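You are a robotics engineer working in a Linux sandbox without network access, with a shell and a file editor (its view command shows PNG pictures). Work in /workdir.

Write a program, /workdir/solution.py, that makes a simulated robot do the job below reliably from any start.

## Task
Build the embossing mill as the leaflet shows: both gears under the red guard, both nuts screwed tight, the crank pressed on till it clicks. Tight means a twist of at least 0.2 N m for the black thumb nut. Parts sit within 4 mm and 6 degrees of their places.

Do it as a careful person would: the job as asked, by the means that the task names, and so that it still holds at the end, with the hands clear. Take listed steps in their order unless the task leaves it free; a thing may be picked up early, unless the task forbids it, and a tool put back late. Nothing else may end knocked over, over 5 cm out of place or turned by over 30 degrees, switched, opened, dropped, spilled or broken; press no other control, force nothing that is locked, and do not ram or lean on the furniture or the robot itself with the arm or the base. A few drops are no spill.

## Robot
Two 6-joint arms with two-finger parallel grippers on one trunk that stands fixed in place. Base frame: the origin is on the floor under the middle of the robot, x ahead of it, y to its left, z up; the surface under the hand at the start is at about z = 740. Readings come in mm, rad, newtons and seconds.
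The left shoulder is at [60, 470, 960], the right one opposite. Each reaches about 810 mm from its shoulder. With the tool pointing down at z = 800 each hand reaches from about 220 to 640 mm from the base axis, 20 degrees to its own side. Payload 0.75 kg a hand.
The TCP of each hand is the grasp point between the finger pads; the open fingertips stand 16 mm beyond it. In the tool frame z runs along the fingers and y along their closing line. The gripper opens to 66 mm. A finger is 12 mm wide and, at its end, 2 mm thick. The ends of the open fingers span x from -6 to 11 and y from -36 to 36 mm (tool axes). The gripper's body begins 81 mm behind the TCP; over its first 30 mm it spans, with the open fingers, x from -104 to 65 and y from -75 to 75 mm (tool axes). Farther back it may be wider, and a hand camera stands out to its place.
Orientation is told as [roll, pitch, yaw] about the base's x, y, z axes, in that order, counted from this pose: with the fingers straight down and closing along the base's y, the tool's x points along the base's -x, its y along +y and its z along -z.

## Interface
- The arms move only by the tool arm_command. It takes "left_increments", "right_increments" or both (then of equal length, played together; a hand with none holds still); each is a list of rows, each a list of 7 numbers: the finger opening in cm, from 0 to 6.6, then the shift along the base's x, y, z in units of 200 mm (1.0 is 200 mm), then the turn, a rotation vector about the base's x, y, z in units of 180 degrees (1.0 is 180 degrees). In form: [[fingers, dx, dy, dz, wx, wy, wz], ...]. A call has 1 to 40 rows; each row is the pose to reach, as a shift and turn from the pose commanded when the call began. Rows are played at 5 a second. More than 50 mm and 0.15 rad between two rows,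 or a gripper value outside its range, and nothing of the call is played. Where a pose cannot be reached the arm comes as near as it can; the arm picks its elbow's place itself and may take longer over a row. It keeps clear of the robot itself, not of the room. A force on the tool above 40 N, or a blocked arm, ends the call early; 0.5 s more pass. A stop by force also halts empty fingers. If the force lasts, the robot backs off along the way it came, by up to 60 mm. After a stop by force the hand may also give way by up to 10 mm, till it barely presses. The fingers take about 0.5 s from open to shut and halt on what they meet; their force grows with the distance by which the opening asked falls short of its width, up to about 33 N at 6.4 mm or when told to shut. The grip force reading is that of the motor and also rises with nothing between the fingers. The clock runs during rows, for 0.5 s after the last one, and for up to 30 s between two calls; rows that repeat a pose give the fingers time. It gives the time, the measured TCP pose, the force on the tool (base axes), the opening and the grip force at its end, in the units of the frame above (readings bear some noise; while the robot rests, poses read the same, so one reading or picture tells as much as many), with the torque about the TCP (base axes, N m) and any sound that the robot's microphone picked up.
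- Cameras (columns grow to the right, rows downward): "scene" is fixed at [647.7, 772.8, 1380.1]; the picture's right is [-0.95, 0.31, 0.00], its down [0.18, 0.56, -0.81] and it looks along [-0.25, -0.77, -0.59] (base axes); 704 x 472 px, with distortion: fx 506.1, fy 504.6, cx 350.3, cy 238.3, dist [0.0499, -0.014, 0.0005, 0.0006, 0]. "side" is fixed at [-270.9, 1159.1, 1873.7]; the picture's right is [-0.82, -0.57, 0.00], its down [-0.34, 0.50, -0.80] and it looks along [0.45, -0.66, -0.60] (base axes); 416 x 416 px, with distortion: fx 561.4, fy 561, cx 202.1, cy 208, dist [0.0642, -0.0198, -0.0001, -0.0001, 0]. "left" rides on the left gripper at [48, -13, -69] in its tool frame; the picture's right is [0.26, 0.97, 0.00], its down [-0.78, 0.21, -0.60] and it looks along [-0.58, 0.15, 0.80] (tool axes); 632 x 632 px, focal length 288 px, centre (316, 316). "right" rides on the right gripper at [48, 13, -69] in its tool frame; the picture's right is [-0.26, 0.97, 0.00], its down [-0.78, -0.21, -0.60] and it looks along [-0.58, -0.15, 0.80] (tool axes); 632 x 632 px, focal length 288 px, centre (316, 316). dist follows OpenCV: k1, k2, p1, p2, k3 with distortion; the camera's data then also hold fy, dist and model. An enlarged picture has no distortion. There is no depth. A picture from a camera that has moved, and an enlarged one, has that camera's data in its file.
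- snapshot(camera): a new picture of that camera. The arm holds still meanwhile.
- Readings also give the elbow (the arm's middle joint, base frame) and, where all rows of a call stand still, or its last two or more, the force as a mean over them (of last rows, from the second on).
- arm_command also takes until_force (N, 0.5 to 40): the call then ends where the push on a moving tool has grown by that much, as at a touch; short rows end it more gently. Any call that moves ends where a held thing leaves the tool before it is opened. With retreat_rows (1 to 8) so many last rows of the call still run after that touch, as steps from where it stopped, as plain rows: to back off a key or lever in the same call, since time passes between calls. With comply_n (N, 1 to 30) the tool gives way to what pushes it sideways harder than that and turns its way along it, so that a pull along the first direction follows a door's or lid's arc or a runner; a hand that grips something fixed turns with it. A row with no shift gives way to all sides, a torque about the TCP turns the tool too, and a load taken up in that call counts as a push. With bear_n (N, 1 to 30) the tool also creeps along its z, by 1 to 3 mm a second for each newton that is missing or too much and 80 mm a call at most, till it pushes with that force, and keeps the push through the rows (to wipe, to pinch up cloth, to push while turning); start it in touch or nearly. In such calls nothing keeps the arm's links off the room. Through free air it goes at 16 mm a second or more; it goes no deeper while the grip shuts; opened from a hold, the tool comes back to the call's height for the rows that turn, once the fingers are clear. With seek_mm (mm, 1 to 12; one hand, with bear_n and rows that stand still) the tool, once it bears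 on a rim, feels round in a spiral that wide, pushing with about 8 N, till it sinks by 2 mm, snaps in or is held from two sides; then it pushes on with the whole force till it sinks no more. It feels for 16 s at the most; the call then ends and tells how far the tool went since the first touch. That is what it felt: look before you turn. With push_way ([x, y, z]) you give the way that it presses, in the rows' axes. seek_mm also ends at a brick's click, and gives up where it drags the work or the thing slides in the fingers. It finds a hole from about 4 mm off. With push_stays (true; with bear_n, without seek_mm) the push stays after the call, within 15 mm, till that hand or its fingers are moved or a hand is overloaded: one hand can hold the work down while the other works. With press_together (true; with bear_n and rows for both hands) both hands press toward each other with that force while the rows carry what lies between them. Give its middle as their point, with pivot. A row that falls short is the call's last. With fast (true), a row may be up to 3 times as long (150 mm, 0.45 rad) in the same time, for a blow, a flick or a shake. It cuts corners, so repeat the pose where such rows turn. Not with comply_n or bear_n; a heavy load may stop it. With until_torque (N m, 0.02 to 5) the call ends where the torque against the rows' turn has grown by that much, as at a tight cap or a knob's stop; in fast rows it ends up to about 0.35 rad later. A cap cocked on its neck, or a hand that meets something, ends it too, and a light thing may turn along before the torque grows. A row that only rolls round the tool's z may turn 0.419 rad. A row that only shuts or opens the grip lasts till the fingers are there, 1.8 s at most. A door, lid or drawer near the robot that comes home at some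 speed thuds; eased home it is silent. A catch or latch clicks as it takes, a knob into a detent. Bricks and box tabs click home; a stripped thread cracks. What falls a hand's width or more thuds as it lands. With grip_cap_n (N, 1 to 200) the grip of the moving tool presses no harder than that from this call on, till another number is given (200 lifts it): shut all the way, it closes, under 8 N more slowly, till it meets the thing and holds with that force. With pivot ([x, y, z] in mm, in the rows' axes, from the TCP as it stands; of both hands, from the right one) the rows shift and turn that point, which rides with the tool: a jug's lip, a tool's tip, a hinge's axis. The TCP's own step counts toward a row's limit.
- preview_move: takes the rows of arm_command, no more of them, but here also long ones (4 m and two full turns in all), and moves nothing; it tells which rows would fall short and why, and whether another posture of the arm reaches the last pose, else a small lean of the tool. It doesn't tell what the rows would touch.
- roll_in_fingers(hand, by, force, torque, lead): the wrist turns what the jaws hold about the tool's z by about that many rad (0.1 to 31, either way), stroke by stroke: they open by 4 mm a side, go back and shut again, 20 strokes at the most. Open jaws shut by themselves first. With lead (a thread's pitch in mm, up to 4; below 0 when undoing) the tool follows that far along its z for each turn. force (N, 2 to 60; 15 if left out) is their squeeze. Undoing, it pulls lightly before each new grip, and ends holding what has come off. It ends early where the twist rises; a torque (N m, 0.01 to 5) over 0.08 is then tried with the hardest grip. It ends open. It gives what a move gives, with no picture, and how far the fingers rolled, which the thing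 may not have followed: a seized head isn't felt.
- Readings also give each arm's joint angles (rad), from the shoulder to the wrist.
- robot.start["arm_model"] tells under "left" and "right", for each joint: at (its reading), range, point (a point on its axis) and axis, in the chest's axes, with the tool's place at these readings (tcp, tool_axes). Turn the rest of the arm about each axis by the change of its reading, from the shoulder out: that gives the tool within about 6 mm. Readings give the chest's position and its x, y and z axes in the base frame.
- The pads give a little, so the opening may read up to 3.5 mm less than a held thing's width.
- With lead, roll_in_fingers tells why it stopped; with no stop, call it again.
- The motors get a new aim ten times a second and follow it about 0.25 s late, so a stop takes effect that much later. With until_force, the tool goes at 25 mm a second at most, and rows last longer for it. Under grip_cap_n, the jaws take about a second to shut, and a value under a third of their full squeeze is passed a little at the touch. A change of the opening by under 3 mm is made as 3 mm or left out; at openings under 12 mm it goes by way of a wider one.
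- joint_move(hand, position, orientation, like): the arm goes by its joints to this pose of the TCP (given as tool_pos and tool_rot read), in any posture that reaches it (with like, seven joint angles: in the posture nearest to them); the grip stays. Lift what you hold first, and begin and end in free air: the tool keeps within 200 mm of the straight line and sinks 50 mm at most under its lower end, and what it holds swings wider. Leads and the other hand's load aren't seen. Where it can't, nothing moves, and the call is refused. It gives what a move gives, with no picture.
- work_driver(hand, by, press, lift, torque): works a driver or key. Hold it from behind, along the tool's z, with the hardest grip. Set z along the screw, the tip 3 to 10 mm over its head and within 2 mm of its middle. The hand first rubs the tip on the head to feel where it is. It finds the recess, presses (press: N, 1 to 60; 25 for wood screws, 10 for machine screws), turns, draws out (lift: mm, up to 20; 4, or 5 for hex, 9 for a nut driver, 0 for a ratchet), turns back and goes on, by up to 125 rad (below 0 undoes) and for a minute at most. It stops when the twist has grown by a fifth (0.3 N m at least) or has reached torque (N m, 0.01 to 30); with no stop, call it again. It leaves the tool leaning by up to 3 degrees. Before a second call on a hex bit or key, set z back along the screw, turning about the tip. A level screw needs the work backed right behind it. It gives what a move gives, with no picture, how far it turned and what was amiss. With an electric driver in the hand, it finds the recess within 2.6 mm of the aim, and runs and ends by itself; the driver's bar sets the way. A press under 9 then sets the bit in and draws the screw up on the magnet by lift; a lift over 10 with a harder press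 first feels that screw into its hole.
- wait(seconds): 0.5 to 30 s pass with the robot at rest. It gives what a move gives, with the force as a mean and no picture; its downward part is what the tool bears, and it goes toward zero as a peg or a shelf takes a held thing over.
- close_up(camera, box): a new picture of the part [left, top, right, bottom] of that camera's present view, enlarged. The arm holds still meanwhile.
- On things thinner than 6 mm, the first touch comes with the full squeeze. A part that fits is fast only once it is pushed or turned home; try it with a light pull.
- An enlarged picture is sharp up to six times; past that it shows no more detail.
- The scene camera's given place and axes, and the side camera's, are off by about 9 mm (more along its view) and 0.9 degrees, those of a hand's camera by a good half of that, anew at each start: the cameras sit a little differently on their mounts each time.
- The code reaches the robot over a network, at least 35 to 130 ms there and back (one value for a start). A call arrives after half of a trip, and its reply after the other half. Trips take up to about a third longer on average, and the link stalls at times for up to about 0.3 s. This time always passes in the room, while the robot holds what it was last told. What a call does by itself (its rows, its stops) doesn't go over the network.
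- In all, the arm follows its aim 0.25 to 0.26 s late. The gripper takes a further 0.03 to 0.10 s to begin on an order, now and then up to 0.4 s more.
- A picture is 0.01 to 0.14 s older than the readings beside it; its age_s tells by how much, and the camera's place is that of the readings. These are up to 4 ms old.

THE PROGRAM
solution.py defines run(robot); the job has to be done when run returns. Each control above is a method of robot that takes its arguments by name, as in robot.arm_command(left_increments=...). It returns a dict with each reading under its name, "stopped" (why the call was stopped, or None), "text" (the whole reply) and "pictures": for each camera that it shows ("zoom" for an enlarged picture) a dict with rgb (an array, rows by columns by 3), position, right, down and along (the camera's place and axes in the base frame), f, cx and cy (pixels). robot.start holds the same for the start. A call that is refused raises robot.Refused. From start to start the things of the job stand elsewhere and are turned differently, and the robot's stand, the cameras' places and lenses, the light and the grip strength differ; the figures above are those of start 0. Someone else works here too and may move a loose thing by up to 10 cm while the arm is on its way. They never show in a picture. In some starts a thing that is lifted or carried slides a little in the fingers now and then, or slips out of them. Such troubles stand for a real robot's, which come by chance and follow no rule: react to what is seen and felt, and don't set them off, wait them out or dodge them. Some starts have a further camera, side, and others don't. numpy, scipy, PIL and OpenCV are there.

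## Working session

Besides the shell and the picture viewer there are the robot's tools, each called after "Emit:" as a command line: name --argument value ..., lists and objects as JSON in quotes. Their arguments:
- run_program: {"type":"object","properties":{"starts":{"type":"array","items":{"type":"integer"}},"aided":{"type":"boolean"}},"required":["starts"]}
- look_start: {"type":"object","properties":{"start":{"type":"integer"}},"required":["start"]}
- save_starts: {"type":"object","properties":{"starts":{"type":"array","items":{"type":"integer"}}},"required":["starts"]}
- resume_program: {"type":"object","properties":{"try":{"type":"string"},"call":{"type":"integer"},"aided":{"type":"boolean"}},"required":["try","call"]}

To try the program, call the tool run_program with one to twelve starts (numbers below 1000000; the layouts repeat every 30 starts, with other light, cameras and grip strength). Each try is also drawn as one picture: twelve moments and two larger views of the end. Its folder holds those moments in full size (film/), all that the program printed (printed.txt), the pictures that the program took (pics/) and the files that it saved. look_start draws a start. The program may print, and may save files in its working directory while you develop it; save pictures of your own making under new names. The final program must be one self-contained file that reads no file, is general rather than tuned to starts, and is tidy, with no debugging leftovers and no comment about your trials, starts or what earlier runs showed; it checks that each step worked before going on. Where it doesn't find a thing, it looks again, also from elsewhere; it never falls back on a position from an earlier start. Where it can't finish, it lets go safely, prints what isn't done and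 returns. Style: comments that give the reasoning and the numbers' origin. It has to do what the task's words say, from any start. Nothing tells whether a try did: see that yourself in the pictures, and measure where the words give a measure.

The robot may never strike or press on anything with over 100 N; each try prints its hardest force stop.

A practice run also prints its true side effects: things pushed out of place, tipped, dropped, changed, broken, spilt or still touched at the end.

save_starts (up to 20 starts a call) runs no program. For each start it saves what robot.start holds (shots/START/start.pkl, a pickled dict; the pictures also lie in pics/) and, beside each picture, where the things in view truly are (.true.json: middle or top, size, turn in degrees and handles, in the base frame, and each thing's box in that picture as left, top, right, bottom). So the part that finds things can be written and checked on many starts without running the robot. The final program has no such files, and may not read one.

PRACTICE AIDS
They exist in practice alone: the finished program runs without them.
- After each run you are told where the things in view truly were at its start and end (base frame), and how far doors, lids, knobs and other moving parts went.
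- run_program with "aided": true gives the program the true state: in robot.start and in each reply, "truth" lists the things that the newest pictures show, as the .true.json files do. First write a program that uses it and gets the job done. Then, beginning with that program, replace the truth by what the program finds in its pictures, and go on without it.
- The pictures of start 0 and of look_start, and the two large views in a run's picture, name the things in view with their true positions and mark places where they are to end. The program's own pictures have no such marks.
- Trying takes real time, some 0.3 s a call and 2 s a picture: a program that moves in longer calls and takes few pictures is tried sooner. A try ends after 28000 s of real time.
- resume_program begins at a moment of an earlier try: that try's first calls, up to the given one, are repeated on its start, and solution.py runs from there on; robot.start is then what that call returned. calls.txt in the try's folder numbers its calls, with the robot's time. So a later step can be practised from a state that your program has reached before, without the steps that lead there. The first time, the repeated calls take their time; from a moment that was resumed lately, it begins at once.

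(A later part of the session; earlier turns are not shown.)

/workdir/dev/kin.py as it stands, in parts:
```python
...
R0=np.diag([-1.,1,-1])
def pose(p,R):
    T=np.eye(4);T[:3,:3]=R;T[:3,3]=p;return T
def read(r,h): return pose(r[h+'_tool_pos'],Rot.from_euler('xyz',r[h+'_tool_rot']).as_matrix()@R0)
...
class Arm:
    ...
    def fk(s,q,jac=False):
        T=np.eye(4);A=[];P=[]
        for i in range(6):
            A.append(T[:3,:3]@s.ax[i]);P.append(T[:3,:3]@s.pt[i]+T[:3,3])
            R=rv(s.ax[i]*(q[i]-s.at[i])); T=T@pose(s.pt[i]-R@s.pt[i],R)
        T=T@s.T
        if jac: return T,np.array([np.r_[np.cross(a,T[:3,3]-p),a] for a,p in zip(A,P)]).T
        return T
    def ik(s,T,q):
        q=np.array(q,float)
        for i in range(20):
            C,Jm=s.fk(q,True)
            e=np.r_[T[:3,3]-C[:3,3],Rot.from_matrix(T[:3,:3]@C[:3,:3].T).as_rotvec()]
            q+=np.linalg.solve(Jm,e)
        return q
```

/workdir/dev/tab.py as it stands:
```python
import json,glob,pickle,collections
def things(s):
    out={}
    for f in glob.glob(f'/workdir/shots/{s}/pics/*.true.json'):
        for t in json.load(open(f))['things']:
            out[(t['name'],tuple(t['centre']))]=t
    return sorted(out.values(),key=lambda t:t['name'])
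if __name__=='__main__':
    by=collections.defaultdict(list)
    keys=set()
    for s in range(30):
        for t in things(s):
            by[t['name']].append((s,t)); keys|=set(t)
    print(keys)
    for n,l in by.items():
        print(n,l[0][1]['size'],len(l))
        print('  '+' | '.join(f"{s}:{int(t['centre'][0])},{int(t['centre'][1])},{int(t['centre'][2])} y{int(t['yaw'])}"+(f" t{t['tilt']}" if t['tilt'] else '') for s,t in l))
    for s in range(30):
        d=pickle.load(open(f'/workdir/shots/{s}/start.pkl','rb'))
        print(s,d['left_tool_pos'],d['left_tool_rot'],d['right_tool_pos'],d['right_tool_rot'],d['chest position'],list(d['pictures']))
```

```bash
cd /workdir; cat >> dev/kin.py <<'E'

def rx(a): c,s=np.cos(a),np.sin(a); return np.array([[1,0,0],[0,c,-s],[0,s,c]])
def ry(a): c,s=np.cos(a),np.sin(a); return np.array([[c,0,s],[0,1,0],[-s,0,c]])
def rz(a): c,s=np.cos(a),np.sin(a); return np.array([[c,-s,0],[s,c,0],[0,0,1]])
def logr(R): return Rot.from_matrix(R).as_rotvec()
def lookat(h,target,dist,az,el,roll=0):
    """tool pose whose camera looks at target; az = direction of view, el below horizontal"""
    s=1 if h=='left' else -1
    al=np.array([-48,13*s,69.]);al/=np.linalg.norm(al); ri=np.array([13*s,48,0.]);ri/=np.linalg.norm(ri)
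    C=pose([48,-13*s,-69],np.c_[ri,np.cross(al,ri),al])
    a=np.array([np.cos(az)*np.cos(el),np.sin(az)*np.cos(el),-np.sin(el)]); r=np.array([-np.sin(az),np.cos(az),0])
    return pose(np.array(target)-a*dist,np.c_[r,np.cross(a,r),a])@np.linalg.inv(C)
E
cat > solution.py <<'E'
import numpy as np, cv2, time, os, pickle, sys
sys.path.insert(0,'/workdir/dev')
from kin import *
def run(robot):
    t00=time.time()
    log=[]; cmd={}; arms={h:Arm(robot.start,h) for h in('left','right')}; qc={}
    for h,y in(('left',200),('right',-200)):
        t=time.time()
        r=robot.joint_move(hand=h,position=[400,y,950],orientation=[0,0,0]); print(r['clock'],time.time()-t,r[h+'_tool_pos'],r[h+'_tool_rot'])
        cmd[h]=pose([400,y,950],R0); qc[h]=arms[h].ik(cmd[h],np.array(r[h+'_joint angles'])[J])
    def go(qs):
        kw={}
        for h in qs:
            rows=[]
            for q in qs[h]:
                T=arms[h].fk(q); rows.append([6.6,*((T[:3,3]-cmd[h][:3,3])/200),*(logr(T[:3,:3]@cmd[h][:3,:3].T)/np.pi)])
            kw[h+'_increments']=rows; cmd[h]=T; qc[h]=q
        r=robot.arm_command(**kw)
        log.append(dict(qs=qs,r={k:v for k,v in r.items() if k not in('pictures','truth')}))
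    q0=dict(qc); rng=np.random.default_rng(int(robot.start['left_tool_pos'][0]))
    for i in range(90):
        qs={}
        for h in arms:
            if i%6==5: qs[h]=[qc[h]]
            else:
                d=rng.normal(0,.016,6)-(qc[h]-q0[h])*.2
                qs[h]=[qc[h]+np.clip(d,-.03,.03)]
        go(qs)
    pickle.dump(dict(log=log,q0=q0,start={k:v for k,v in robot.start.items() if k!='pictures'}),open('log.pkl','wb'))
    print(time.strftime('%X',time.gmtime(t00)),time.time()-t00)
E
```

```text
(no output)
```

Emit:
run_program --starts '[0,1,2,4]'

```text
start 0: the program ran to its end; ended at 73 s after 92 calls; force stops 0; side effects: none; picture: runs/006_start0/film.png
truly, at the start (base frame, mm): mill base middle [494.0, 2.0, 798.0], turned -119.0 degrees; bronze bearing middle [295.0, 151.0, 747.0], turned -53.0 degrees; bronze bearing middle [556.0, 299.0, 755.0], turned 61.0 degrees; black spacer bearing middle [460.0, 300.0, 763.0], turned -48.0 degrees; black spacer bearing middle [553.0, 247.0, 763.0], turned 152.0 degrees; white top bearing middle [343.0, 201.0, 749.0], turned -89.0 degrees; white top bearing middle [636.0, 158.0, 757.0], turned -129.0 degrees; plain steel roller middle [427.0, -254.0, 769.0], turned 165.0 degrees; engraved brass roller middle [489.0, -280.0, 769.0], turned 165.0 degrees; top plate middle [578.0, -285.0, 760.0], turned -105.0 degrees; feed table middle [632.0, 356.0, 778.0], turned -89.0 degrees; feed table middle [633.0, 261.0, 778.0], turned -89.0 degrees; gear guard middle [562.0, 371.0, 797.0], turned 109.0 degrees; black thumb nut middle [447.0, 395.0, 755.0], turned -108.0 degrees; black thumb nut middle [585.0, 157.0, 755.0], turned -58.0 degrees; crank middle [543.0, -411.0,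 758.0], turned -15.0 degrees
truly, at the end (base frame, mm): mill base middle [494.0, 2.0, 798.0], turned -119.0 degrees; bronze bearing middle [295.0, 151.0, 747.0], turned -53.0 degrees; bronze bearing middle [556.0, 299.0, 755.0], turned 61.0 degrees; black spacer bearing middle [460.0, 300.0, 763.0], turned -48.0 degrees; black spacer bearing middle [553.0, 247.0, 763.0], turned 152.0 degrees; white top bearing middle [343.0, 201.0, 749.0], turned -89.0 degrees; white top bearing middle [636.0, 158.0, 757.0], turned -129.0 degrees; plain steel roller middle [427.0, -254.0, 769.0], turned 165.0 degrees; engraved brass roller middle [489.0, -280.0, 769.0], turned 165.0 degrees; top plate middle [578.0, -285.0, 760.0], turned -105.0 degrees; feed table middle [632.0, 356.0, 778.0], turned -89.0 degrees; feed table middle [633.0, 261.0, 778.0], turned -89.0 degrees; gear guard middle [562.0, 371.0, 797.0], turned 109.0 degrees; black thumb nut middle [447.0, 395.0, 755.0], turned -108.0 degrees; black thumb nut middle [585.0, 157.0, 755.0], turned -58.0 degrees; crank middle [543.0, -411.0, 758.0], turned -15.0 degrees
1.1 1.6868925094604492 [398.8, 198.6, 947.7] [0.009, 0.007, -0.002]
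2.4 1.796525001525879 [398.6, -199.3, 933.7] [-0.028, 0.031, 0.002]
10:46:33 107.98422360420227

start 1: the program ran to its end; ended at 77 s after 92 calls; force stops 0; side effects: none; picture: runs/006_start1/film.png
truly, at the start (base frame, mm): mill base middle [568.0, -47.0, 798.0], turned -86.0 degrees; bronze bearing middle [434.0, 168.0, 755.0], turned -135.0 degrees; bronze bearing middle [548.0, 150.0, 755.0], turned 116.0 degrees; black spacer bearing middle [302.0, 96.0, 755.0], turned -96.0 degrees; black spacer bearing middle [499.0, 265.0, 763.0], turned 175.0 degrees; white top bearing middle [433.0, 247.0, 757.0], turned 86.0 degrees; white top bearing middle [546.0, 248.0, 757.0], turned -37.0 degrees; plain steel roller middle [456.0, -300.0, 769.0], turned -179.0 degrees; engraved brass roller middle [523.0, -308.0, 769.0], turned -179.0 degrees; top plate middle [610.0, -287.0, 760.0], turned -89.0 degrees; feed table middle [642.0, 354.0, 778.0], turned 139.0 degrees; feed table middle [530.0, 335.0, 778.0], turned 159.0 degrees; gear guard middle [601.0, 112.0, 797.0], turned 16.0 degrees; black thumb nut middle [310.0, 157.0, 747.0], turned 180.0 degrees; black thumb nut middle [601.0, 288.0, 755.0], turned 169.0 degrees; crank middle [612.0, -418.0, 758.0], turned 1.0 degrees
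truly, at the end (base frame, mm): mill base middle [568.0, -47.0, 798.0], turned -86.0 degrees; bronze bearing middle [434.0, 168.0, 755.0], turned -135.0 degrees; bronze bearing middle [548.0, 150.0, 755.0], turned 116.0 degrees; black spacer bearing middle [302.0, 96.0, 755.0], turned -96.0 degrees; black spacer bearing middle [499.0, 265.0, 763.0], turned 175.0 degrees; white top bearing middle [433.0, 247.0, 757.0], turned 86.0 degrees; white top bearing middle [546.0, 248.0, 757.0], turned -37.0 degrees; plain steel roller middle [456.0, -300.0, 769.0], turned -179.0 degrees; engraved brass roller middle [523.0, -308.0, 769.0], turned -179.0 degrees; top plate middle [610.0, -287.0, 760.0], turned -89.0 degrees; feed table middle [642.0, 354.0, 778.0], turned 139.0 degrees; feed table middle [530.0, 335.0, 778.0], turned 159.0 degrees; gear guard middle [601.0, 112.0, 797.0], turned 16.0 degrees; black thumb nut middle [310.0, 157.0, 747.0], turned 180.0 degrees; black thumb nut middle [601.0, 288.0, 755.0], turned 169.0 degrees; crank middle [612.0, -418.0, 758.0], turned 1.0 degrees
1.4 2.061155319213867 [398.3, 198.9, 932.3] [0.03, 0.036, 0.002]
2.8 1.7862060070037842 [399.1, -199.4, 949.3] [-0.002, 0.003, -0.002]
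10:46:34 111.1225790977478

start 2: the program ran to its end; ended at 72 s after 92 calls; force stops 0; side effects: none; picture: runs/006_start2/film.png
truly, at the start (base frame, mm): mill base middle [487.0, -25.0, 798.0], turned 91.0 degrees; bronze bearing middle [352.0, 161.0, 752.0], turned -32.0 degrees; bronze bearing middle [532.0, 269.0, 755.0], turned 164.0 degrees; black spacer bearing middle [427.0, 228.0, 763.0], turned 135.0 degrees; black spacer bearing middle [522.0, 331.0, 763.0], turned -166.0 degrees; white top bearing middle [293.0, 258.0, 749.0], turned -139.0 degrees; white top bearing middle [535.0, 405.0, 754.0], turned -179.0 degrees; plain steel roller middle [409.0, -282.0, 769.0], turned -179.0 degrees; engraved brass roller middle [476.0, -289.0, 769.0], turned -179.0 degrees; top plate middle [563.0, -268.0, 760.0], turned -89.0 degrees; feed table middle [664.0, 358.0, 755.0], turned 97.0 degrees; feed table middle [466.0, 162.0, 778.0], turned -171.0 degrees; gear guard middle [609.0, 141.0, 797.0], turned -102.0 degrees; black thumb nut middle [352.0, 265.0, 751.0], turned -91.0 degrees; black thumb nut middle [544.0, 167.0, 755.0], turned -148.0 degrees; crank middle [565.0, -399.0, 758.0], turned 1.0 degrees
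truly, at the end (base frame, mm): mill base middle [487.0, -25.0, 798.0], turned 91.0 degrees; bronze bearing middle [352.0, 161.0, 752.0], turned -32.0 degrees; bronze bearing middle [532.0, 269.0, 755.0], turned 164.0 degrees; black spacer bearing middle [427.0, 228.0, 763.0], turned 135.0 degrees; black spacer bearing middle [522.0, 331.0, 763.0], turned -166.0 degrees; white top bearing middle [293.0, 258.0, 749.0], turned -139.0 degrees; white top bearing middle [535.0, 405.0, 754.0], turned -179.0 degrees; plain steel roller middle [409.0, -282.0, 769.0], turned -179.0 degrees; engraved brass roller middle [476.0, -289.0, 769.0], turned -179.0 degrees; top plate middle [563.0, -268.0, 760.0], turned -89.0 degrees; feed table middle [664.0, 358.0, 755.0], turned 97.0 degrees; feed table middle [466.0, 162.0, 778.0], turned -171.0 degrees; gear guard middle [609.0, 141.0, 797.0], turned -102.0 degrees; black thumb nut middle [352.0, 265.0, 751.0], turned -91.0 degrees; black thumb nut middle [544.0, 167.0, 755.0], turned -148.0 degrees; crank middle [565.0, -399.0, 758.0], turned 1.0 degrees
1.1 1.852170467376709 [398.3, 198.8, 949.7] [0.002, 0.007, 0.0]
2.4 1.7193067073822021 [399.0, -198.6, 949.9] [-0.005, 0.004, 0.0]
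10:46:33 109.39248490333557

start 4: the program ran to its end; ended at 74 s after 92 calls; force stops 0; side effects: none; picture: runs/006_start4/film.png
truly, at the start (base frame, mm): mill base middle [470.0, -26.0, 798.0], turned -65.0 degrees; bronze bearing middle [432.0, 142.0, 755.0], turned -48.0 degrees; bronze bearing middle [513.0, 125.0, 752.0], turned 146.0 degrees; black spacer bearing middle [387.0, 188.0, 750.0], turned 50.0 degrees; black spacer bearing middle [528.0, 402.0, 760.0], turned -47.0 degrees; white top bearing middle [466.0, 248.0, 757.0], turned -37.0 degrees; white top bearing middle [543.0, 316.0, 757.0], turned -55.0 degrees; plain steel roller middle [456.0, -251.0, 769.0], turned 179.0 degrees; engraved brass roller middle [523.0, -261.0, 769.0], turned 179.0 degrees; top plate middle [611.0, -244.0, 760.0], turned -91.0 degrees; feed table middle [727.0, 284.0, 760.0], turned 11.0 degrees; feed table middle [580.0, 235.0, 778.0], turned -83.0 degrees; gear guard middle [687.0, 214.0, 754.0], turned 155.0 degrees; black thumb nut middle [465.0, 375.0, 755.0], turned 130.0 degrees; black thumb nut middle [490.0, 191.0, 755.0], turned -48.0 degrees; crank middle [608.0, -374.0, 758.0], turned -1.0 degrees
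truly, at the end (base frame, mm): mill base middle [470.0, -26.0, 798.0], turned -65.0 degrees; bronze bearing middle [432.0, 142.0, 755.0], turned -48.0 degrees; bronze bearing middle [513.0, 125.0, 752.0], turned 146.0 degrees; black spacer bearing middle [387.0, 188.0, 750.0], turned 50.0 degrees; black spacer bearing middle [528.0, 402.0, 760.0], turned -47.0 degrees; white top bearing middle [466.0, 248.0, 757.0], turned -37.0 degrees; white top bearing middle [543.0, 316.0, 757.0], turned -55.0 degrees; plain steel roller middle [456.0, -251.0, 769.0], turned 179.0 degrees; engraved brass roller middle [523.0, -261.0, 769.0], turned 179.0 degrees; top plate middle [611.0, -244.0, 760.0], turned -91.0 degrees; feed table middle [727.0, 284.0, 760.0], turned 11.0 degrees; feed table middle [580.0, 235.0, 778.0], turned -83.0 degrees; gear guard middle [687.0, 214.0, 754.0], turned 155.0 degrees; black thumb nut middle [465.0, 375.0, 755.0], turned 130.0 degrees; black thumb nut middle [490.0, 191.0, 755.0], turned -48.0 degrees; crank middle [608.0, -374.0, 758.0], turned -1.0 degrees
1.3 1.9218261241912842 [398.5, 199.4, 950.2] [0.003, 0.003, 0.002]
2.4 1.460228443145752 [399.1, -198.4, 948.4] [-0.007, 0.005, 0.0]
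10:46:34 106.80486488342285
```

```bash
cd /workdir; cat > /tmp/a.py <<'E'
import sys; sys.path.insert(0,'/workdir/dev')
from kin import *; import pickle,cv2
np.set_printoptions(suppress=True,linewidth=200,precision=1)
img=np.full((6*200,1800,3),255,np.uint8)
for n,(s,h) in enumerate([(0,'left'),(0,'right'),(1,'left')]):
    d=pickle.load(open(f'/workdir/runs/006_start{s}/log.pkl','rb'))
    A=Arm(d['start'],h)
    C=np.array([l['qs'][h][-1] for l in d['log']])-d['q0'][h]
    Q=np.array([A.ik(read(l['r'],h),d['q0'][h]) for l in d['log']])-d['q0'][h]
    Q2=np.array([np.array(l['r'][h+'_joint angles'])[J] for l in d['log']])-d['q0'][h]
    print((Q-Q2).std(0)*1000,(Q-Q2).mean(0)*1000)
    for j in range(6):
        for X,c in((C,(0,0,0)),(Q2,(0,0,255))):
            p=np.c_[n*600+np.arange(90)*6.5,j*200+100-X[:,j]*1500].astype(np.int32)
            cv2.polylines(img,[p],False,c,1,cv2.LINE_AA)
cv2.imwrite('/tmp/a.png',img)
E
python3 /tmp/a.py
```

```text
[0.7 0.8 1.1 0.8 1.1 1. ] [-0.  -0.3  0.4  0.  -0.4  0.1]
[0.7 0.8 1.  0.9 1.  1. ] [ 0.  -0.1 -0.1 -0.   0.1  0.3]
[0.7 0.7 0.9 0.9 0.9 0.9] [ 0.1  0.  -0.  -0.1  0.1 -0.2]
```

View /tmp/a.png

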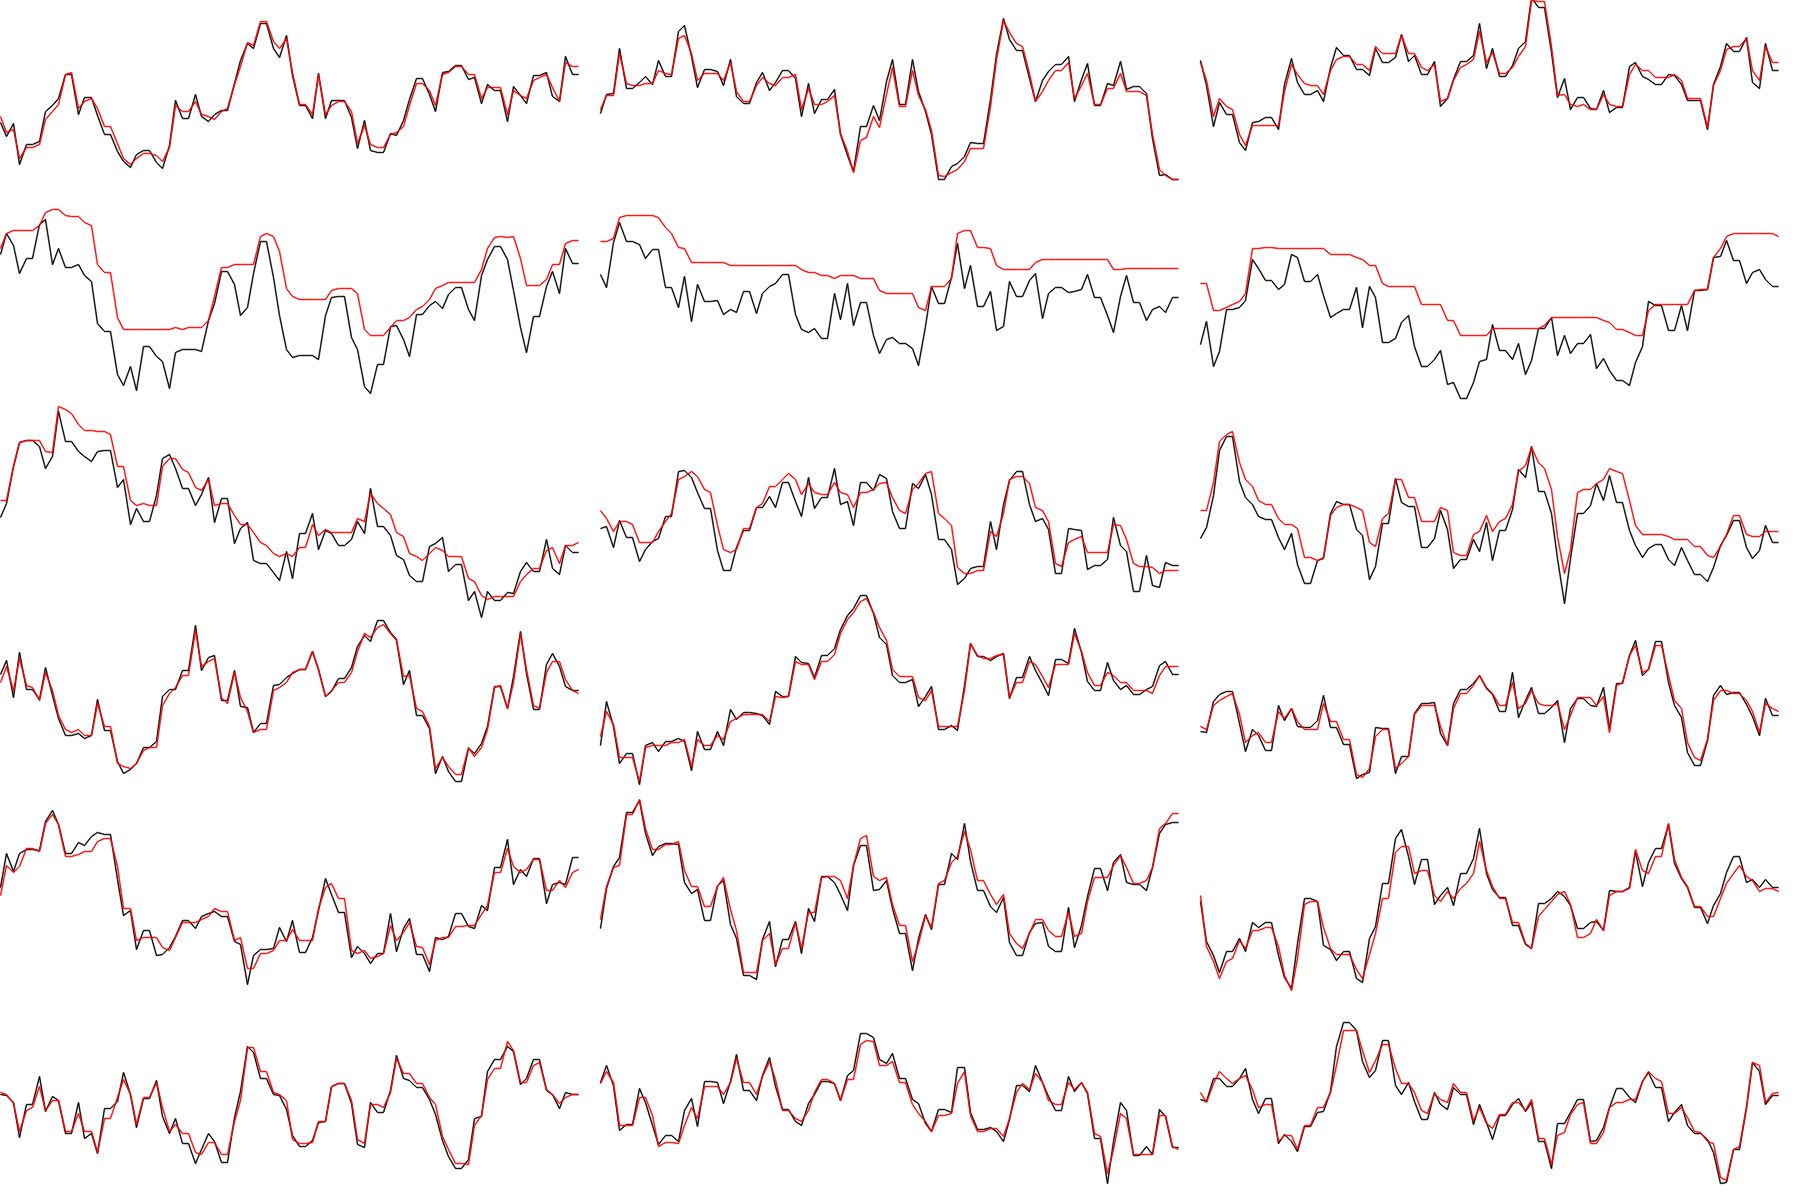

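```bash
cd /workdir; cat > /tmp/a.py <<'E'
import sys; sys.path.insert(0,'/workdir/dev')
from kin import *; import pickle,cv2
np.set_printoptions(suppress=True,linewidth=200,precision=2)
img=np.full((2*500,1800,3),255,np.uint8)
cols=[(0,0,0),(0,0,255),(255,0,0),(0,160,0),(255,0,255),(0,160,200),(160,160,0),(120,120,120)]
n=0
for s in(0,1,2,4):
  for h in('left','right'):
    d=pickle.load(open(f'/workdir/runs/006_start{s}/log.pkl','rb'))
    A=Arm(d['start'],h)
    C=np.array([l['qs'][h][-1] for l in d['log']])
    Q=(np.array([A.ik(read(l['r'],h),d['q0'][h]) for l in d['log']])+np.array([np.array(l['r'][h+'_joint angles'])[J] for l in d['log']]))/2
    for j in range(6):
        ox,oy=(j%3)*600+300,(j//3)*500+250
        cv2.line(img,(ox-300,oy),(ox+300,oy),(200,200,200));cv2.line(img,(ox,oy-250),(ox,oy+250),(200,200,200))
        for k in range(-5,6): cv2.line(img,(ox+k*50,oy-5),(ox+k*50,oy+5),(0,0,0));cv2.line(img,(ox-5,oy+k*50),(ox+5,oy+k*50),(0,0,0))
        for x,y in zip(C[1:,j]-Q[:-1,j],Q[1:,j]-Q[:-1,j]): cv2.circle(img,(int(ox+x*5000),int(oy-y*5000)),2,cols[n],-1)
    F=np.array([l['r'][h+'_wrist_force']+l['r'][h+'_wrist_torque'] for l in d['log']])
    X=np.c_[(C-Q)*1000,np.ones(len(C))]
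    W=np.linalg.lstsq(X,F,rcond=None)[0]
    if n<2: print(W.T, (F-X@W).std(0),F.std(0))
    n+=1
cv2.imwrite('/tmp/a.png',img)
E
python3 /tmp/a.py
```

```text
[[ 0.21 -0.3   0.63 -0.1   0.19  0.04 -2.58]
 [ 0.01  0.23 -0.5   0.05 -0.13 -0.04  1.97]
 [ 0.03  0.1   0.38 -0.03 -0.02 -0.01  3.22]
 [ 0.   -0.   -0.    0.01 -0.03  0.   -0.03]
 [-0.    0.   -0.   -0.02 -0.04  0.   -0.04]
 [-0.   -0.   -0.   -0.    0.   -0.   -0.01]] [2.9  2.21 1.59 0.12 0.17 0.03] [7.19 5.62 3.74 0.2  0.26 0.03]
[[-0.12 -0.25  0.68 -0.11  0.28 -0.08 -0.88]
 [-0.23 -0.19  0.53 -0.14  0.23 -0.03 -0.22]
 [-0.11  0.13  0.37 -0.08  0.02 -0.06  3.64]
 [-0.   -0.    0.   -0.01  0.02  0.01  0.07]
 [-0.   -0.   -0.   -0.02 -0.03 -0.01 -0.1 ]
 [ 0.   -0.   -0.    0.01 -0.    0.   -0.01]] [2.94 2.4  1.33 0.1  0.12 0.02] [6.79 5.25 3.03 0.16 0.19 0.03]
```

View /tmp/a.png

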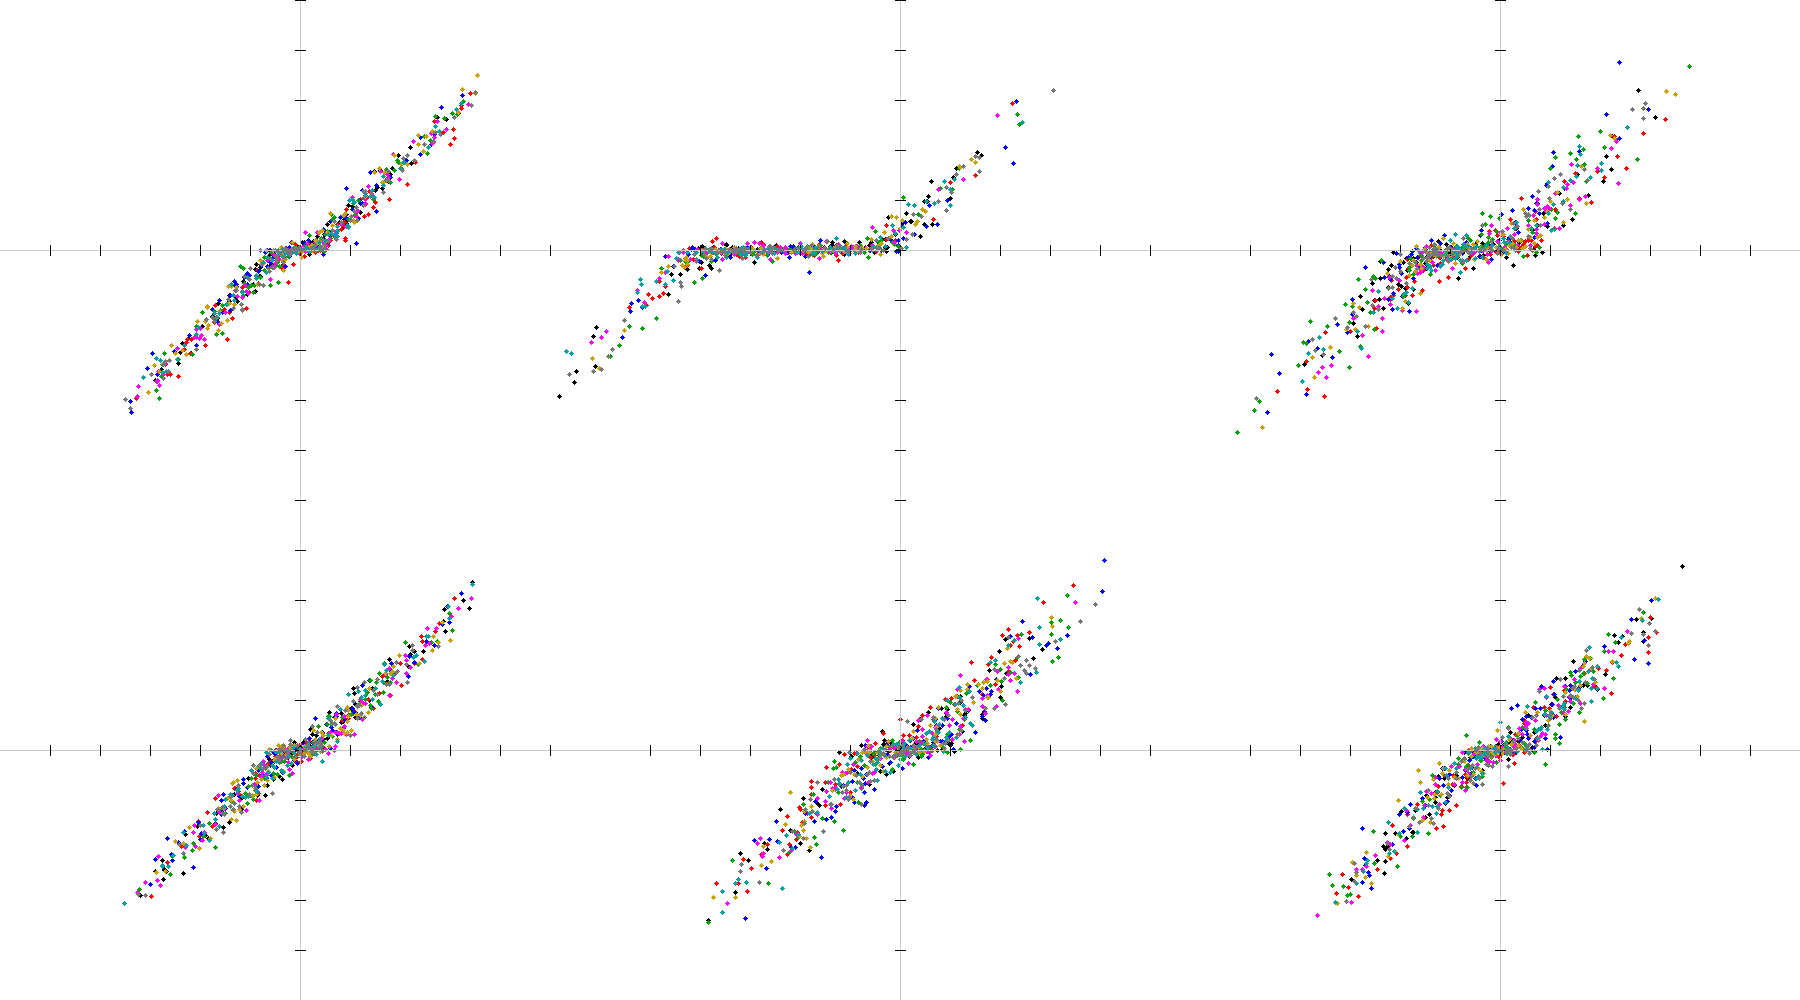

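```bash
cd /workdir; cat > /tmp/a.py <<'E'
import sys; sys.path.insert(0,'/workdir/dev')
from kin import *; import pickle,cv2
np.set_printoptions(suppress=True,linewidth=200,precision=2)
D=[]
for s in(0,1,2,4):
  for h in('left','right'):
    d=pickle.load(open(f'/workdir/runs/006_start{s}/log.pkl','rb'))
    A=Arm(d['start'],h)
    C=np.array([l['qs'][h][-1] for l in d['log']])*1000
    Q=(np.array([A.ik(read(l['r'],h),d['q0'][h]) for l in d['log']])+np.array([np.array(l['r'][h+'_joint angles'])[J] for l in d['log']]))/2*1000
    D.append((C,Q))
for j in range(6):
    X=[];Y=[];G=[]
    for g,(C,Q) in enumerate(D):
        for k in range(3,len(C)):
            dq=Q[k,j]-Q[k-1,j]
            if abs(dq)>4:
                e=np.zeros(16); e[2*g]=1; e[2*g+1]=np.sign(dq)
                X.append(np.r_[C[k]-C[k-1],(Q[k-1]-C[k-1]),C[k]-C[0],e]);Y.append(Q[k,j]-C[k,j])
    X=np.array(X);Y=np.array(Y)
    w0=np.linalg.lstsq(X[:,18:],Y,rcond=None)[0]
    w=np.linalg.lstsq(X,Y,rcond=None)[0]
    print(j,len(Y),'rms',(Y-X[:,18:]@w0).std(),(Y-X@w).std());print('  dC',w[:6],'e_prev',w[6:12],'C',w[12:18]);print('  off',w0[::2],'band',w0[1::2])
C,Q=D[0]
for k in range(0,30): print(np.round(C[k]-C[k-1]).astype(int),np.round(Q[k]-Q[k-1]).astype(int),np.round(Q[k]-C[k]).astype(int))
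E
python3 /tmp/a.py
```

```text
0 395 rms 1.8241926891087807 1.6471611972265143
  dC [-0.06 -0.    0.    0.02  0.01 -0.  ] e_prev [ 0.14  0.01  0.   -0.01 -0.02  0.05] C [ 0.01  0.01 -0.   -0.01 -0.01  0.  ]
  off [ 0.44 -1.3   1.13 -0.1  -0.19  0.77  0.48 -0.37] band [-3.   -3.4  -3.45 -2.49 -2.98 -3.   -3.51 -3.21]
1 134 rms 3.226450573113021 2.4834242007280354
  dC [ 0.01 -0.23  0.03 -0.01 -0.02  0.  ] e_prev [-0.1   0.13 -0.06 -0.01  0.08  0.02] C [ 0.01 -0.   -0.01  0.    0.01 -0.01]
  off [22.26 21.82 18.4  19.98 24.42 22.02 23.2  19.53] band [-18.15 -18.44 -17.33 -15.97 -18.13 -17.56 -19.51 -17.43]
2 310 rms 3.75245245013785 3.282968835509925
  dC [-0.01  0.01 -0.21  0.    0.01 -0.01] e_prev [ 0.03  0.    0.22 -0.02 -0.01 -0.05] C [-0.    0.01 -0.    0.    0.    0.02]
  off [5.14 4.67 8.89 9.1  4.75 5.7  5.59 8.27] band [-8.26 -7.19 -6.18 -6.8  -6.39 -7.32 -6.24 -7.6 ]
3 406 rms 2.209761701025981 1.9417603158471384
  dC [ 0.01 -0.01 -0.01 -0.13 -0.   -0.01] e_prev [-0.03 -0.    0.01  0.04  0.01 -0.01] C [ 0.    0.01 -0.    0.    0.   -0.  ]
  off [-0.3  -0.28  0.55 -0.64 -0.34 -0.49  0.28 -0.24] band [-2.04 -3.41 -3.02 -2.32 -3.21 -2.93 -2.63 -2.47]
4 397 rms 3.5007297835628846 2.9419025932677565
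  dC [ 0.01  0.   -0.03  0.   -0.22  0.  ] e_prev [ 0.06 -0.   -0.02  0.06  0.22 -0.01] C [ 0.   -0.01 -0.01  0.    0.01 -0.  ]
  off [ 0.68  2.56 -1.59 -1.72 -0.1   0.5  -0.41 -1.17] band [-4.07 -3.52 -3.97 -3.99 -4.45 -3.88 -3.36 -4.42]
5 406 rms 3.09653744319625 2.733823277882995
  dC [ 0.01 -0.01  0.01  0.01  0.   -0.16] e_prev [ 0.18 -0.    0.02  0.05 -0.02  0.14] C [ 0.01 -0.   -0.   -0.   -0.01  0.01]
  off [ 0.14 -1.17  1.24  0.34  0.53  0.45 -0.09 -0.35] band [-2.74 -2.32 -2.08 -2.71 -2.5  -3.29 -2.88 -2.44]
[-32   6  23  11 -20   0] [-34  -5  28   7 -17   0] [ 3  4 10 -5 -5  1]
[-9 14  9  9 23 -1] [-10  10   1  10  20  -1] [ 3  0  2 -4 -8  1]
[  8  -8  25 -24 -12  -5] [  2   2  23 -15  -4  -5] [-4 10  0  5  0  0]
[-27 -19  16  30  12 -23] [-19   0  15  20   4 -19] [ 5 28  0 -5 -9  4]
[ 14  10   1 -25   3  22] [  6   0   2 -17  12  13] [-3 18  0  3  1 -5]
[0 0 0 0 0 0] [ 0  0  0 -1  1  2] [-2 18  0  2  1 -2]
[ 2 22 -4 -7 -1 19] [ 2  3  1 -9 -3 15] [-2 -1  4 -1 -1 -6]
[ 20   4 -15  21  19 -23] [ 17  10  -8  19  20 -17] [-5  5 11 -3  0  1]
[  4 -30   8 -19   8  10] [  5   1  -1 -12   4   7] [-4 36  2  3 -4 -2]
[  4  11  30 -16 -10  -2] [  5   0  32 -17  -7   0] [-3 25  4  2 -1  1]
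[ 16 -13 -20 -11 -19 -22] [ 19  -4  -2  -9 -20 -22] [-1 34 22  4 -2  0]
[0 0 0 0 0 0] [ 1 -1 -3 -2 -1  1] [ 1 33 19  2 -3  1]
[-27   2  -7   1   8  21] [-24   0  -7   2   1  12] [ 4 31 19  3 -9 -7]
[ 12  -7  -4  -3  -2 -24] [  5  -3  -4  -3   2 -12] [-2 35 18  3 -5  5]
[ 0 -4 -3  2  6  3] [ 1 -2 -1  0  0  0] [ -1  37  21   1 -11   1]
[-12 -28   6  24   3 -13] [ -6 -26  -1  20   8 -13] [ 5 39 13 -3 -6  1]
[-12  -5   1 -20  -1  30] [-12  -5   0 -15   1  22] [ 5 39 12  2 -3 -7]
[0 0 0 0 0 0] [ 0  0 -2  0  1  0] [ 5 39 10  2 -3 -7]
[-12 -29 -25 -21 -30   4] [-11 -29 -21 -25 -19  14] [ 6 39 14 -1  8  3]
[ -7  -8   5  -8 -25  20] [-10  -9   0  -2 -29  13] [ 2 37  9  4  4 -4]
[ -4  13 -30   2   4 -15] [ -4   0 -23  -1  -1 -11] [ 2 24 16  1  0  0]
[  9 -16  11   4 -26 -22] [  3   0  -4   3 -20 -19] [-3 41  2  0  7  3]
[ 3 30 -9 11 13 20] [ 4  0  1  9  2 17] [-2 11 12 -2 -5  0]
[0 0 0 0 0 0] [ 0  0 -1  1  0  1] [-2 11 11 -1 -5  1]
[ -8  -7  18   3 -17  12] [-1  0  0  1 -1  9] [ 5 18 -7 -4 11 -1]
[ -4  -3  25  30   0 -24] [ -4   0  26  28  -7 -17] [ 5 21 -5 -6  4  6]
[ 15 -18   3   5   5 -12] [  9   0   5   8  -1 -16] [-2 40 -3 -2 -2  1]
[ 30  25 -10   0   8  10] [27  1  0  4  8  5] [-4 16  7  2 -1 -4]
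[-12   2 -13  13  11 -17] [-3 -1 -7  7 11 -5] [ 5 13 12 -4 -1  7]
[0 0 0 0 0 0] [ 0  0 -1  1  0 -1] [ 4 13 12 -3 -2  7]
```

```bash
cd /workdir; cat >> dev/kin.py <<'E'
SH={'left':np.array([60,470,960.]),'right':np.array([60,-470,960.])}
SG={'left':-1,'right':1}
LO=np.array([-3.054,-1.815,0.035,-3.054,-1.833,-3.054]);HI=np.array([3.054,1.222,3.107,3.054,2.199,3.054])
def fk(h,q):
    s=SG[h];R1=rz(s*q[0]);R2=R1@ry(q[1]);R3=R2@ry(q[2]);R=R3@rz(s*q[3])@ry(q[4])@rz(s*q[5])
    return pose(SH[h]+R2@[59.5,0,300]+R3[:,2]*300+R[:,2]*199.8,R)
def ik(h,T):
    s=SG[h];w=T[:3,3]-T[:3,2]*199.8-SH[h];a=np.arctan2(w[1],w[0]);r=np.hypot(w[0],w[1]);L=np.hypot(59.5,300);o=np.arctan2(59.5,300)
    c=(w@w-L*L-300**2)/(2*L*300)
    if abs(c)>1: return None
    b=np.arccos(c);q2=np.arctan2(r,w[2])-np.arctan2(300*np.sin(b),L+300*np.cos(b))-o;q3=b+o
    M=(rz(a)@ry(q2+q3)).T@T[:3,:3]
    q=np.array([s*a,q2,q3,s*np.arctan2(M[1,2],M[0,2]),np.arccos(M[2,2]),s*np.arctan2(M[2,1],-M[2,0])])
    return q if (q>LO).all() and (q<HI).all() else None
E
cat > solution.py <<'E'
import numpy as np, cv2, time, os, pickle, sys
sys.path.insert(0,'/workdir/dev')
from kin import *
from tab import things
def run(robot):
    s=int(os.getcwd().split('start')[-1]); th=things(s%30)
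    cmd={}; log=[]
    for h,y in(('left',250),('right',-250)):
        robot.joint_move(hand=h,position=[350,y,1020],orientation=[0,0,0]); cmd[h]=pose([350,y,1020],R0)
    def go(h,T,g=6.6):
        qa=ik(h,cmd[h]);qb=ik(h,T);rows=[]
        n=int(max(np.abs(qb-qa).sum()/.3,2))+1
        for t in np.arange(1,n+1)/n:
            P=fk(h,qa+(qb-qa)*t); P[2,3]+=min(1,np.abs(qb-qa).max())*50*np.sin(np.pi*t)
            rows.append([g,*((P[:3,3]-cmd[h][:3,3])/200),*(logr(P[:3,:3]@cmd[h][:3,:3].T)/np.pi)])
        r=robot.arm_command(**{h+'_increments':rows+rows[-1:]},fast=True); cmd[h]=T
        if r['stopped']: print(r['stopped'])
        return r
    def shot(h,name,box):
        r=robot.close_up(camera=h,box=box); p=r['pictures']['zoom']; log.append((name,h,{k:v for k,v in p.items() if k!='rgb'},r[h+'_joint angles'],r[h+'_tool_pos'],r[h+'_tool_rot']))
    def views(h,t,dist,half,els,azs):
        c=np.array(t['centre']); a0=np.arctan2(*(c-SH[h])[1::-1])
        for el in els:
            for az in azs:
                T=lookat(h,c,dist,a0+np.radians(az),np.radians(el)); q=ik(h,T)
                if q is None or q[2]<.4 or q[4]<.2 or T[2,3]<800 or T[0,3]>620: continue
                go(h,T); shot(h,t['name'],[316-half,316-half,316+half,316+half])
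    g=lambda n,k=0:[t for t in th if n in t['name']][k]
    if s==0:
        for n in('bronze','white'): views('left',min([t for t in th if n in t['name']],key=lambda t:t['centre'][0]),150,62,[30,55,85],[-50,0,50])
        go('left',pose([350,250,1020],R0))
    if s==8:
        views('left',g('base'),260,130,[25,45,70,88],[-50,0,50]); go('left',pose([350,400,1020],R0))
        views('right',g('base'),260,130,[25,45,70],[-50,0,50])
    if s==2:
        for n in('steel','brass','plate','crank'): views('right',g(n),200,125 if n!='crank' else 90,[30,55,85],[-60,0,60])
    if s==20:
        for n,k in(('nut',0),('spacer',0),('guard',0)):
            views('left',min([t for t in th if n in t['name']],key=lambda t:t['centre'][0]),150 if n!='guard' else 220,62 if n!='guard' else 100,[30,55,85],[-50,0,50])
    if s==26:
        for n in('spacer','table','guard'):
            for t in [t for t in th if n in t['name'] and (t['tilt'] or n!='spacer')]: views('left',t,160 if n=='spacer' else 220,62 if n=='spacer' else 100,[30,65],[-60,0,60])
        views('left',[t for t in th if 'nut' in t['name'] and t['tilt']][0],160,55,[25,50],[-60,0,60])
    if s==11:
        views('left',[t for t in th if 'white' in t['name'] and t['tilt']][0],160,62,[30,65],[-60,0,60])
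        views('left',g('guard'),220,100,[40,65],[-40,0,40])
        for gg in (6.6,4,2,0):
            go('left',pose([400,200,950],R0),gg); robot.wait(seconds=.5); r=robot.snapshot(camera='left'); print(r['left_finger_gap'])
        go('left',pose([380,20,950],R0))
        for yaw in (0,-45,-90,-135,-180):
            go('left',pose([380,30,950],rz(np.radians(yaw))@R0))
            go('right',lookat('right',[380,30,1000],330,np.radians(80),np.radians(0))); robot.snapshot(camera='right'); shot('right','grip',[166,166,466,466])
            log[-1]+=(robot.wait(seconds=.5)['left_joint angles'],)
    pickle.dump(log,open('log.pkl','wb'))
E
python3 -c "
import sys; sys.path.insert(0,'dev')
from kin import *
print(fk('left',[0.91019,0.31398,1.32453,-0.00105,1.51721,0.9074]))
print(ik('right',lookat('right',[380,30,1000],330,np.radians(80),np.radians(0))))
for yaw in (0,-45,-90,-135,-180): print(ik('left',pose([380,30,950],rz(np.radians(yaw))@R0)))
"
```

```text
[[-9.99965060e-01  2.89980603e-03 -7.84025717e-03  3.33666545e+02]
 [ 2.80719001e-03  9.99926458e-01  1.17981902e-02  1.18167076e+02]
 [ 7.87389305e-03  1.17757689e-02 -9.99899662e-01  1.00687867e+03]
 [ 0.00000000e+00  0.00000000e+00  0.00000000e+00  1.00000000e+00]]
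[ 0.37849771 -0.17001731  2.26026669  1.16569408  0.84976439 -2.01749688]
[ 0.94200004  0.72843137  0.82388631 -0.          1.58927497  0.94200004]
[ 0.94200004  0.72843137  0.82388631 -0.          1.58927497  0.15660188]
[ 0.94200004  0.72843137  0.82388631 -0.          1.58927497 -0.62879629]
[ 0.94200004  0.72843137  0.82388631 -0.          1.58927497 -1.41419445]
[ 0.94200004  0.72843137  0.82388631 -0.          1.58927497 -2.19959261]
```

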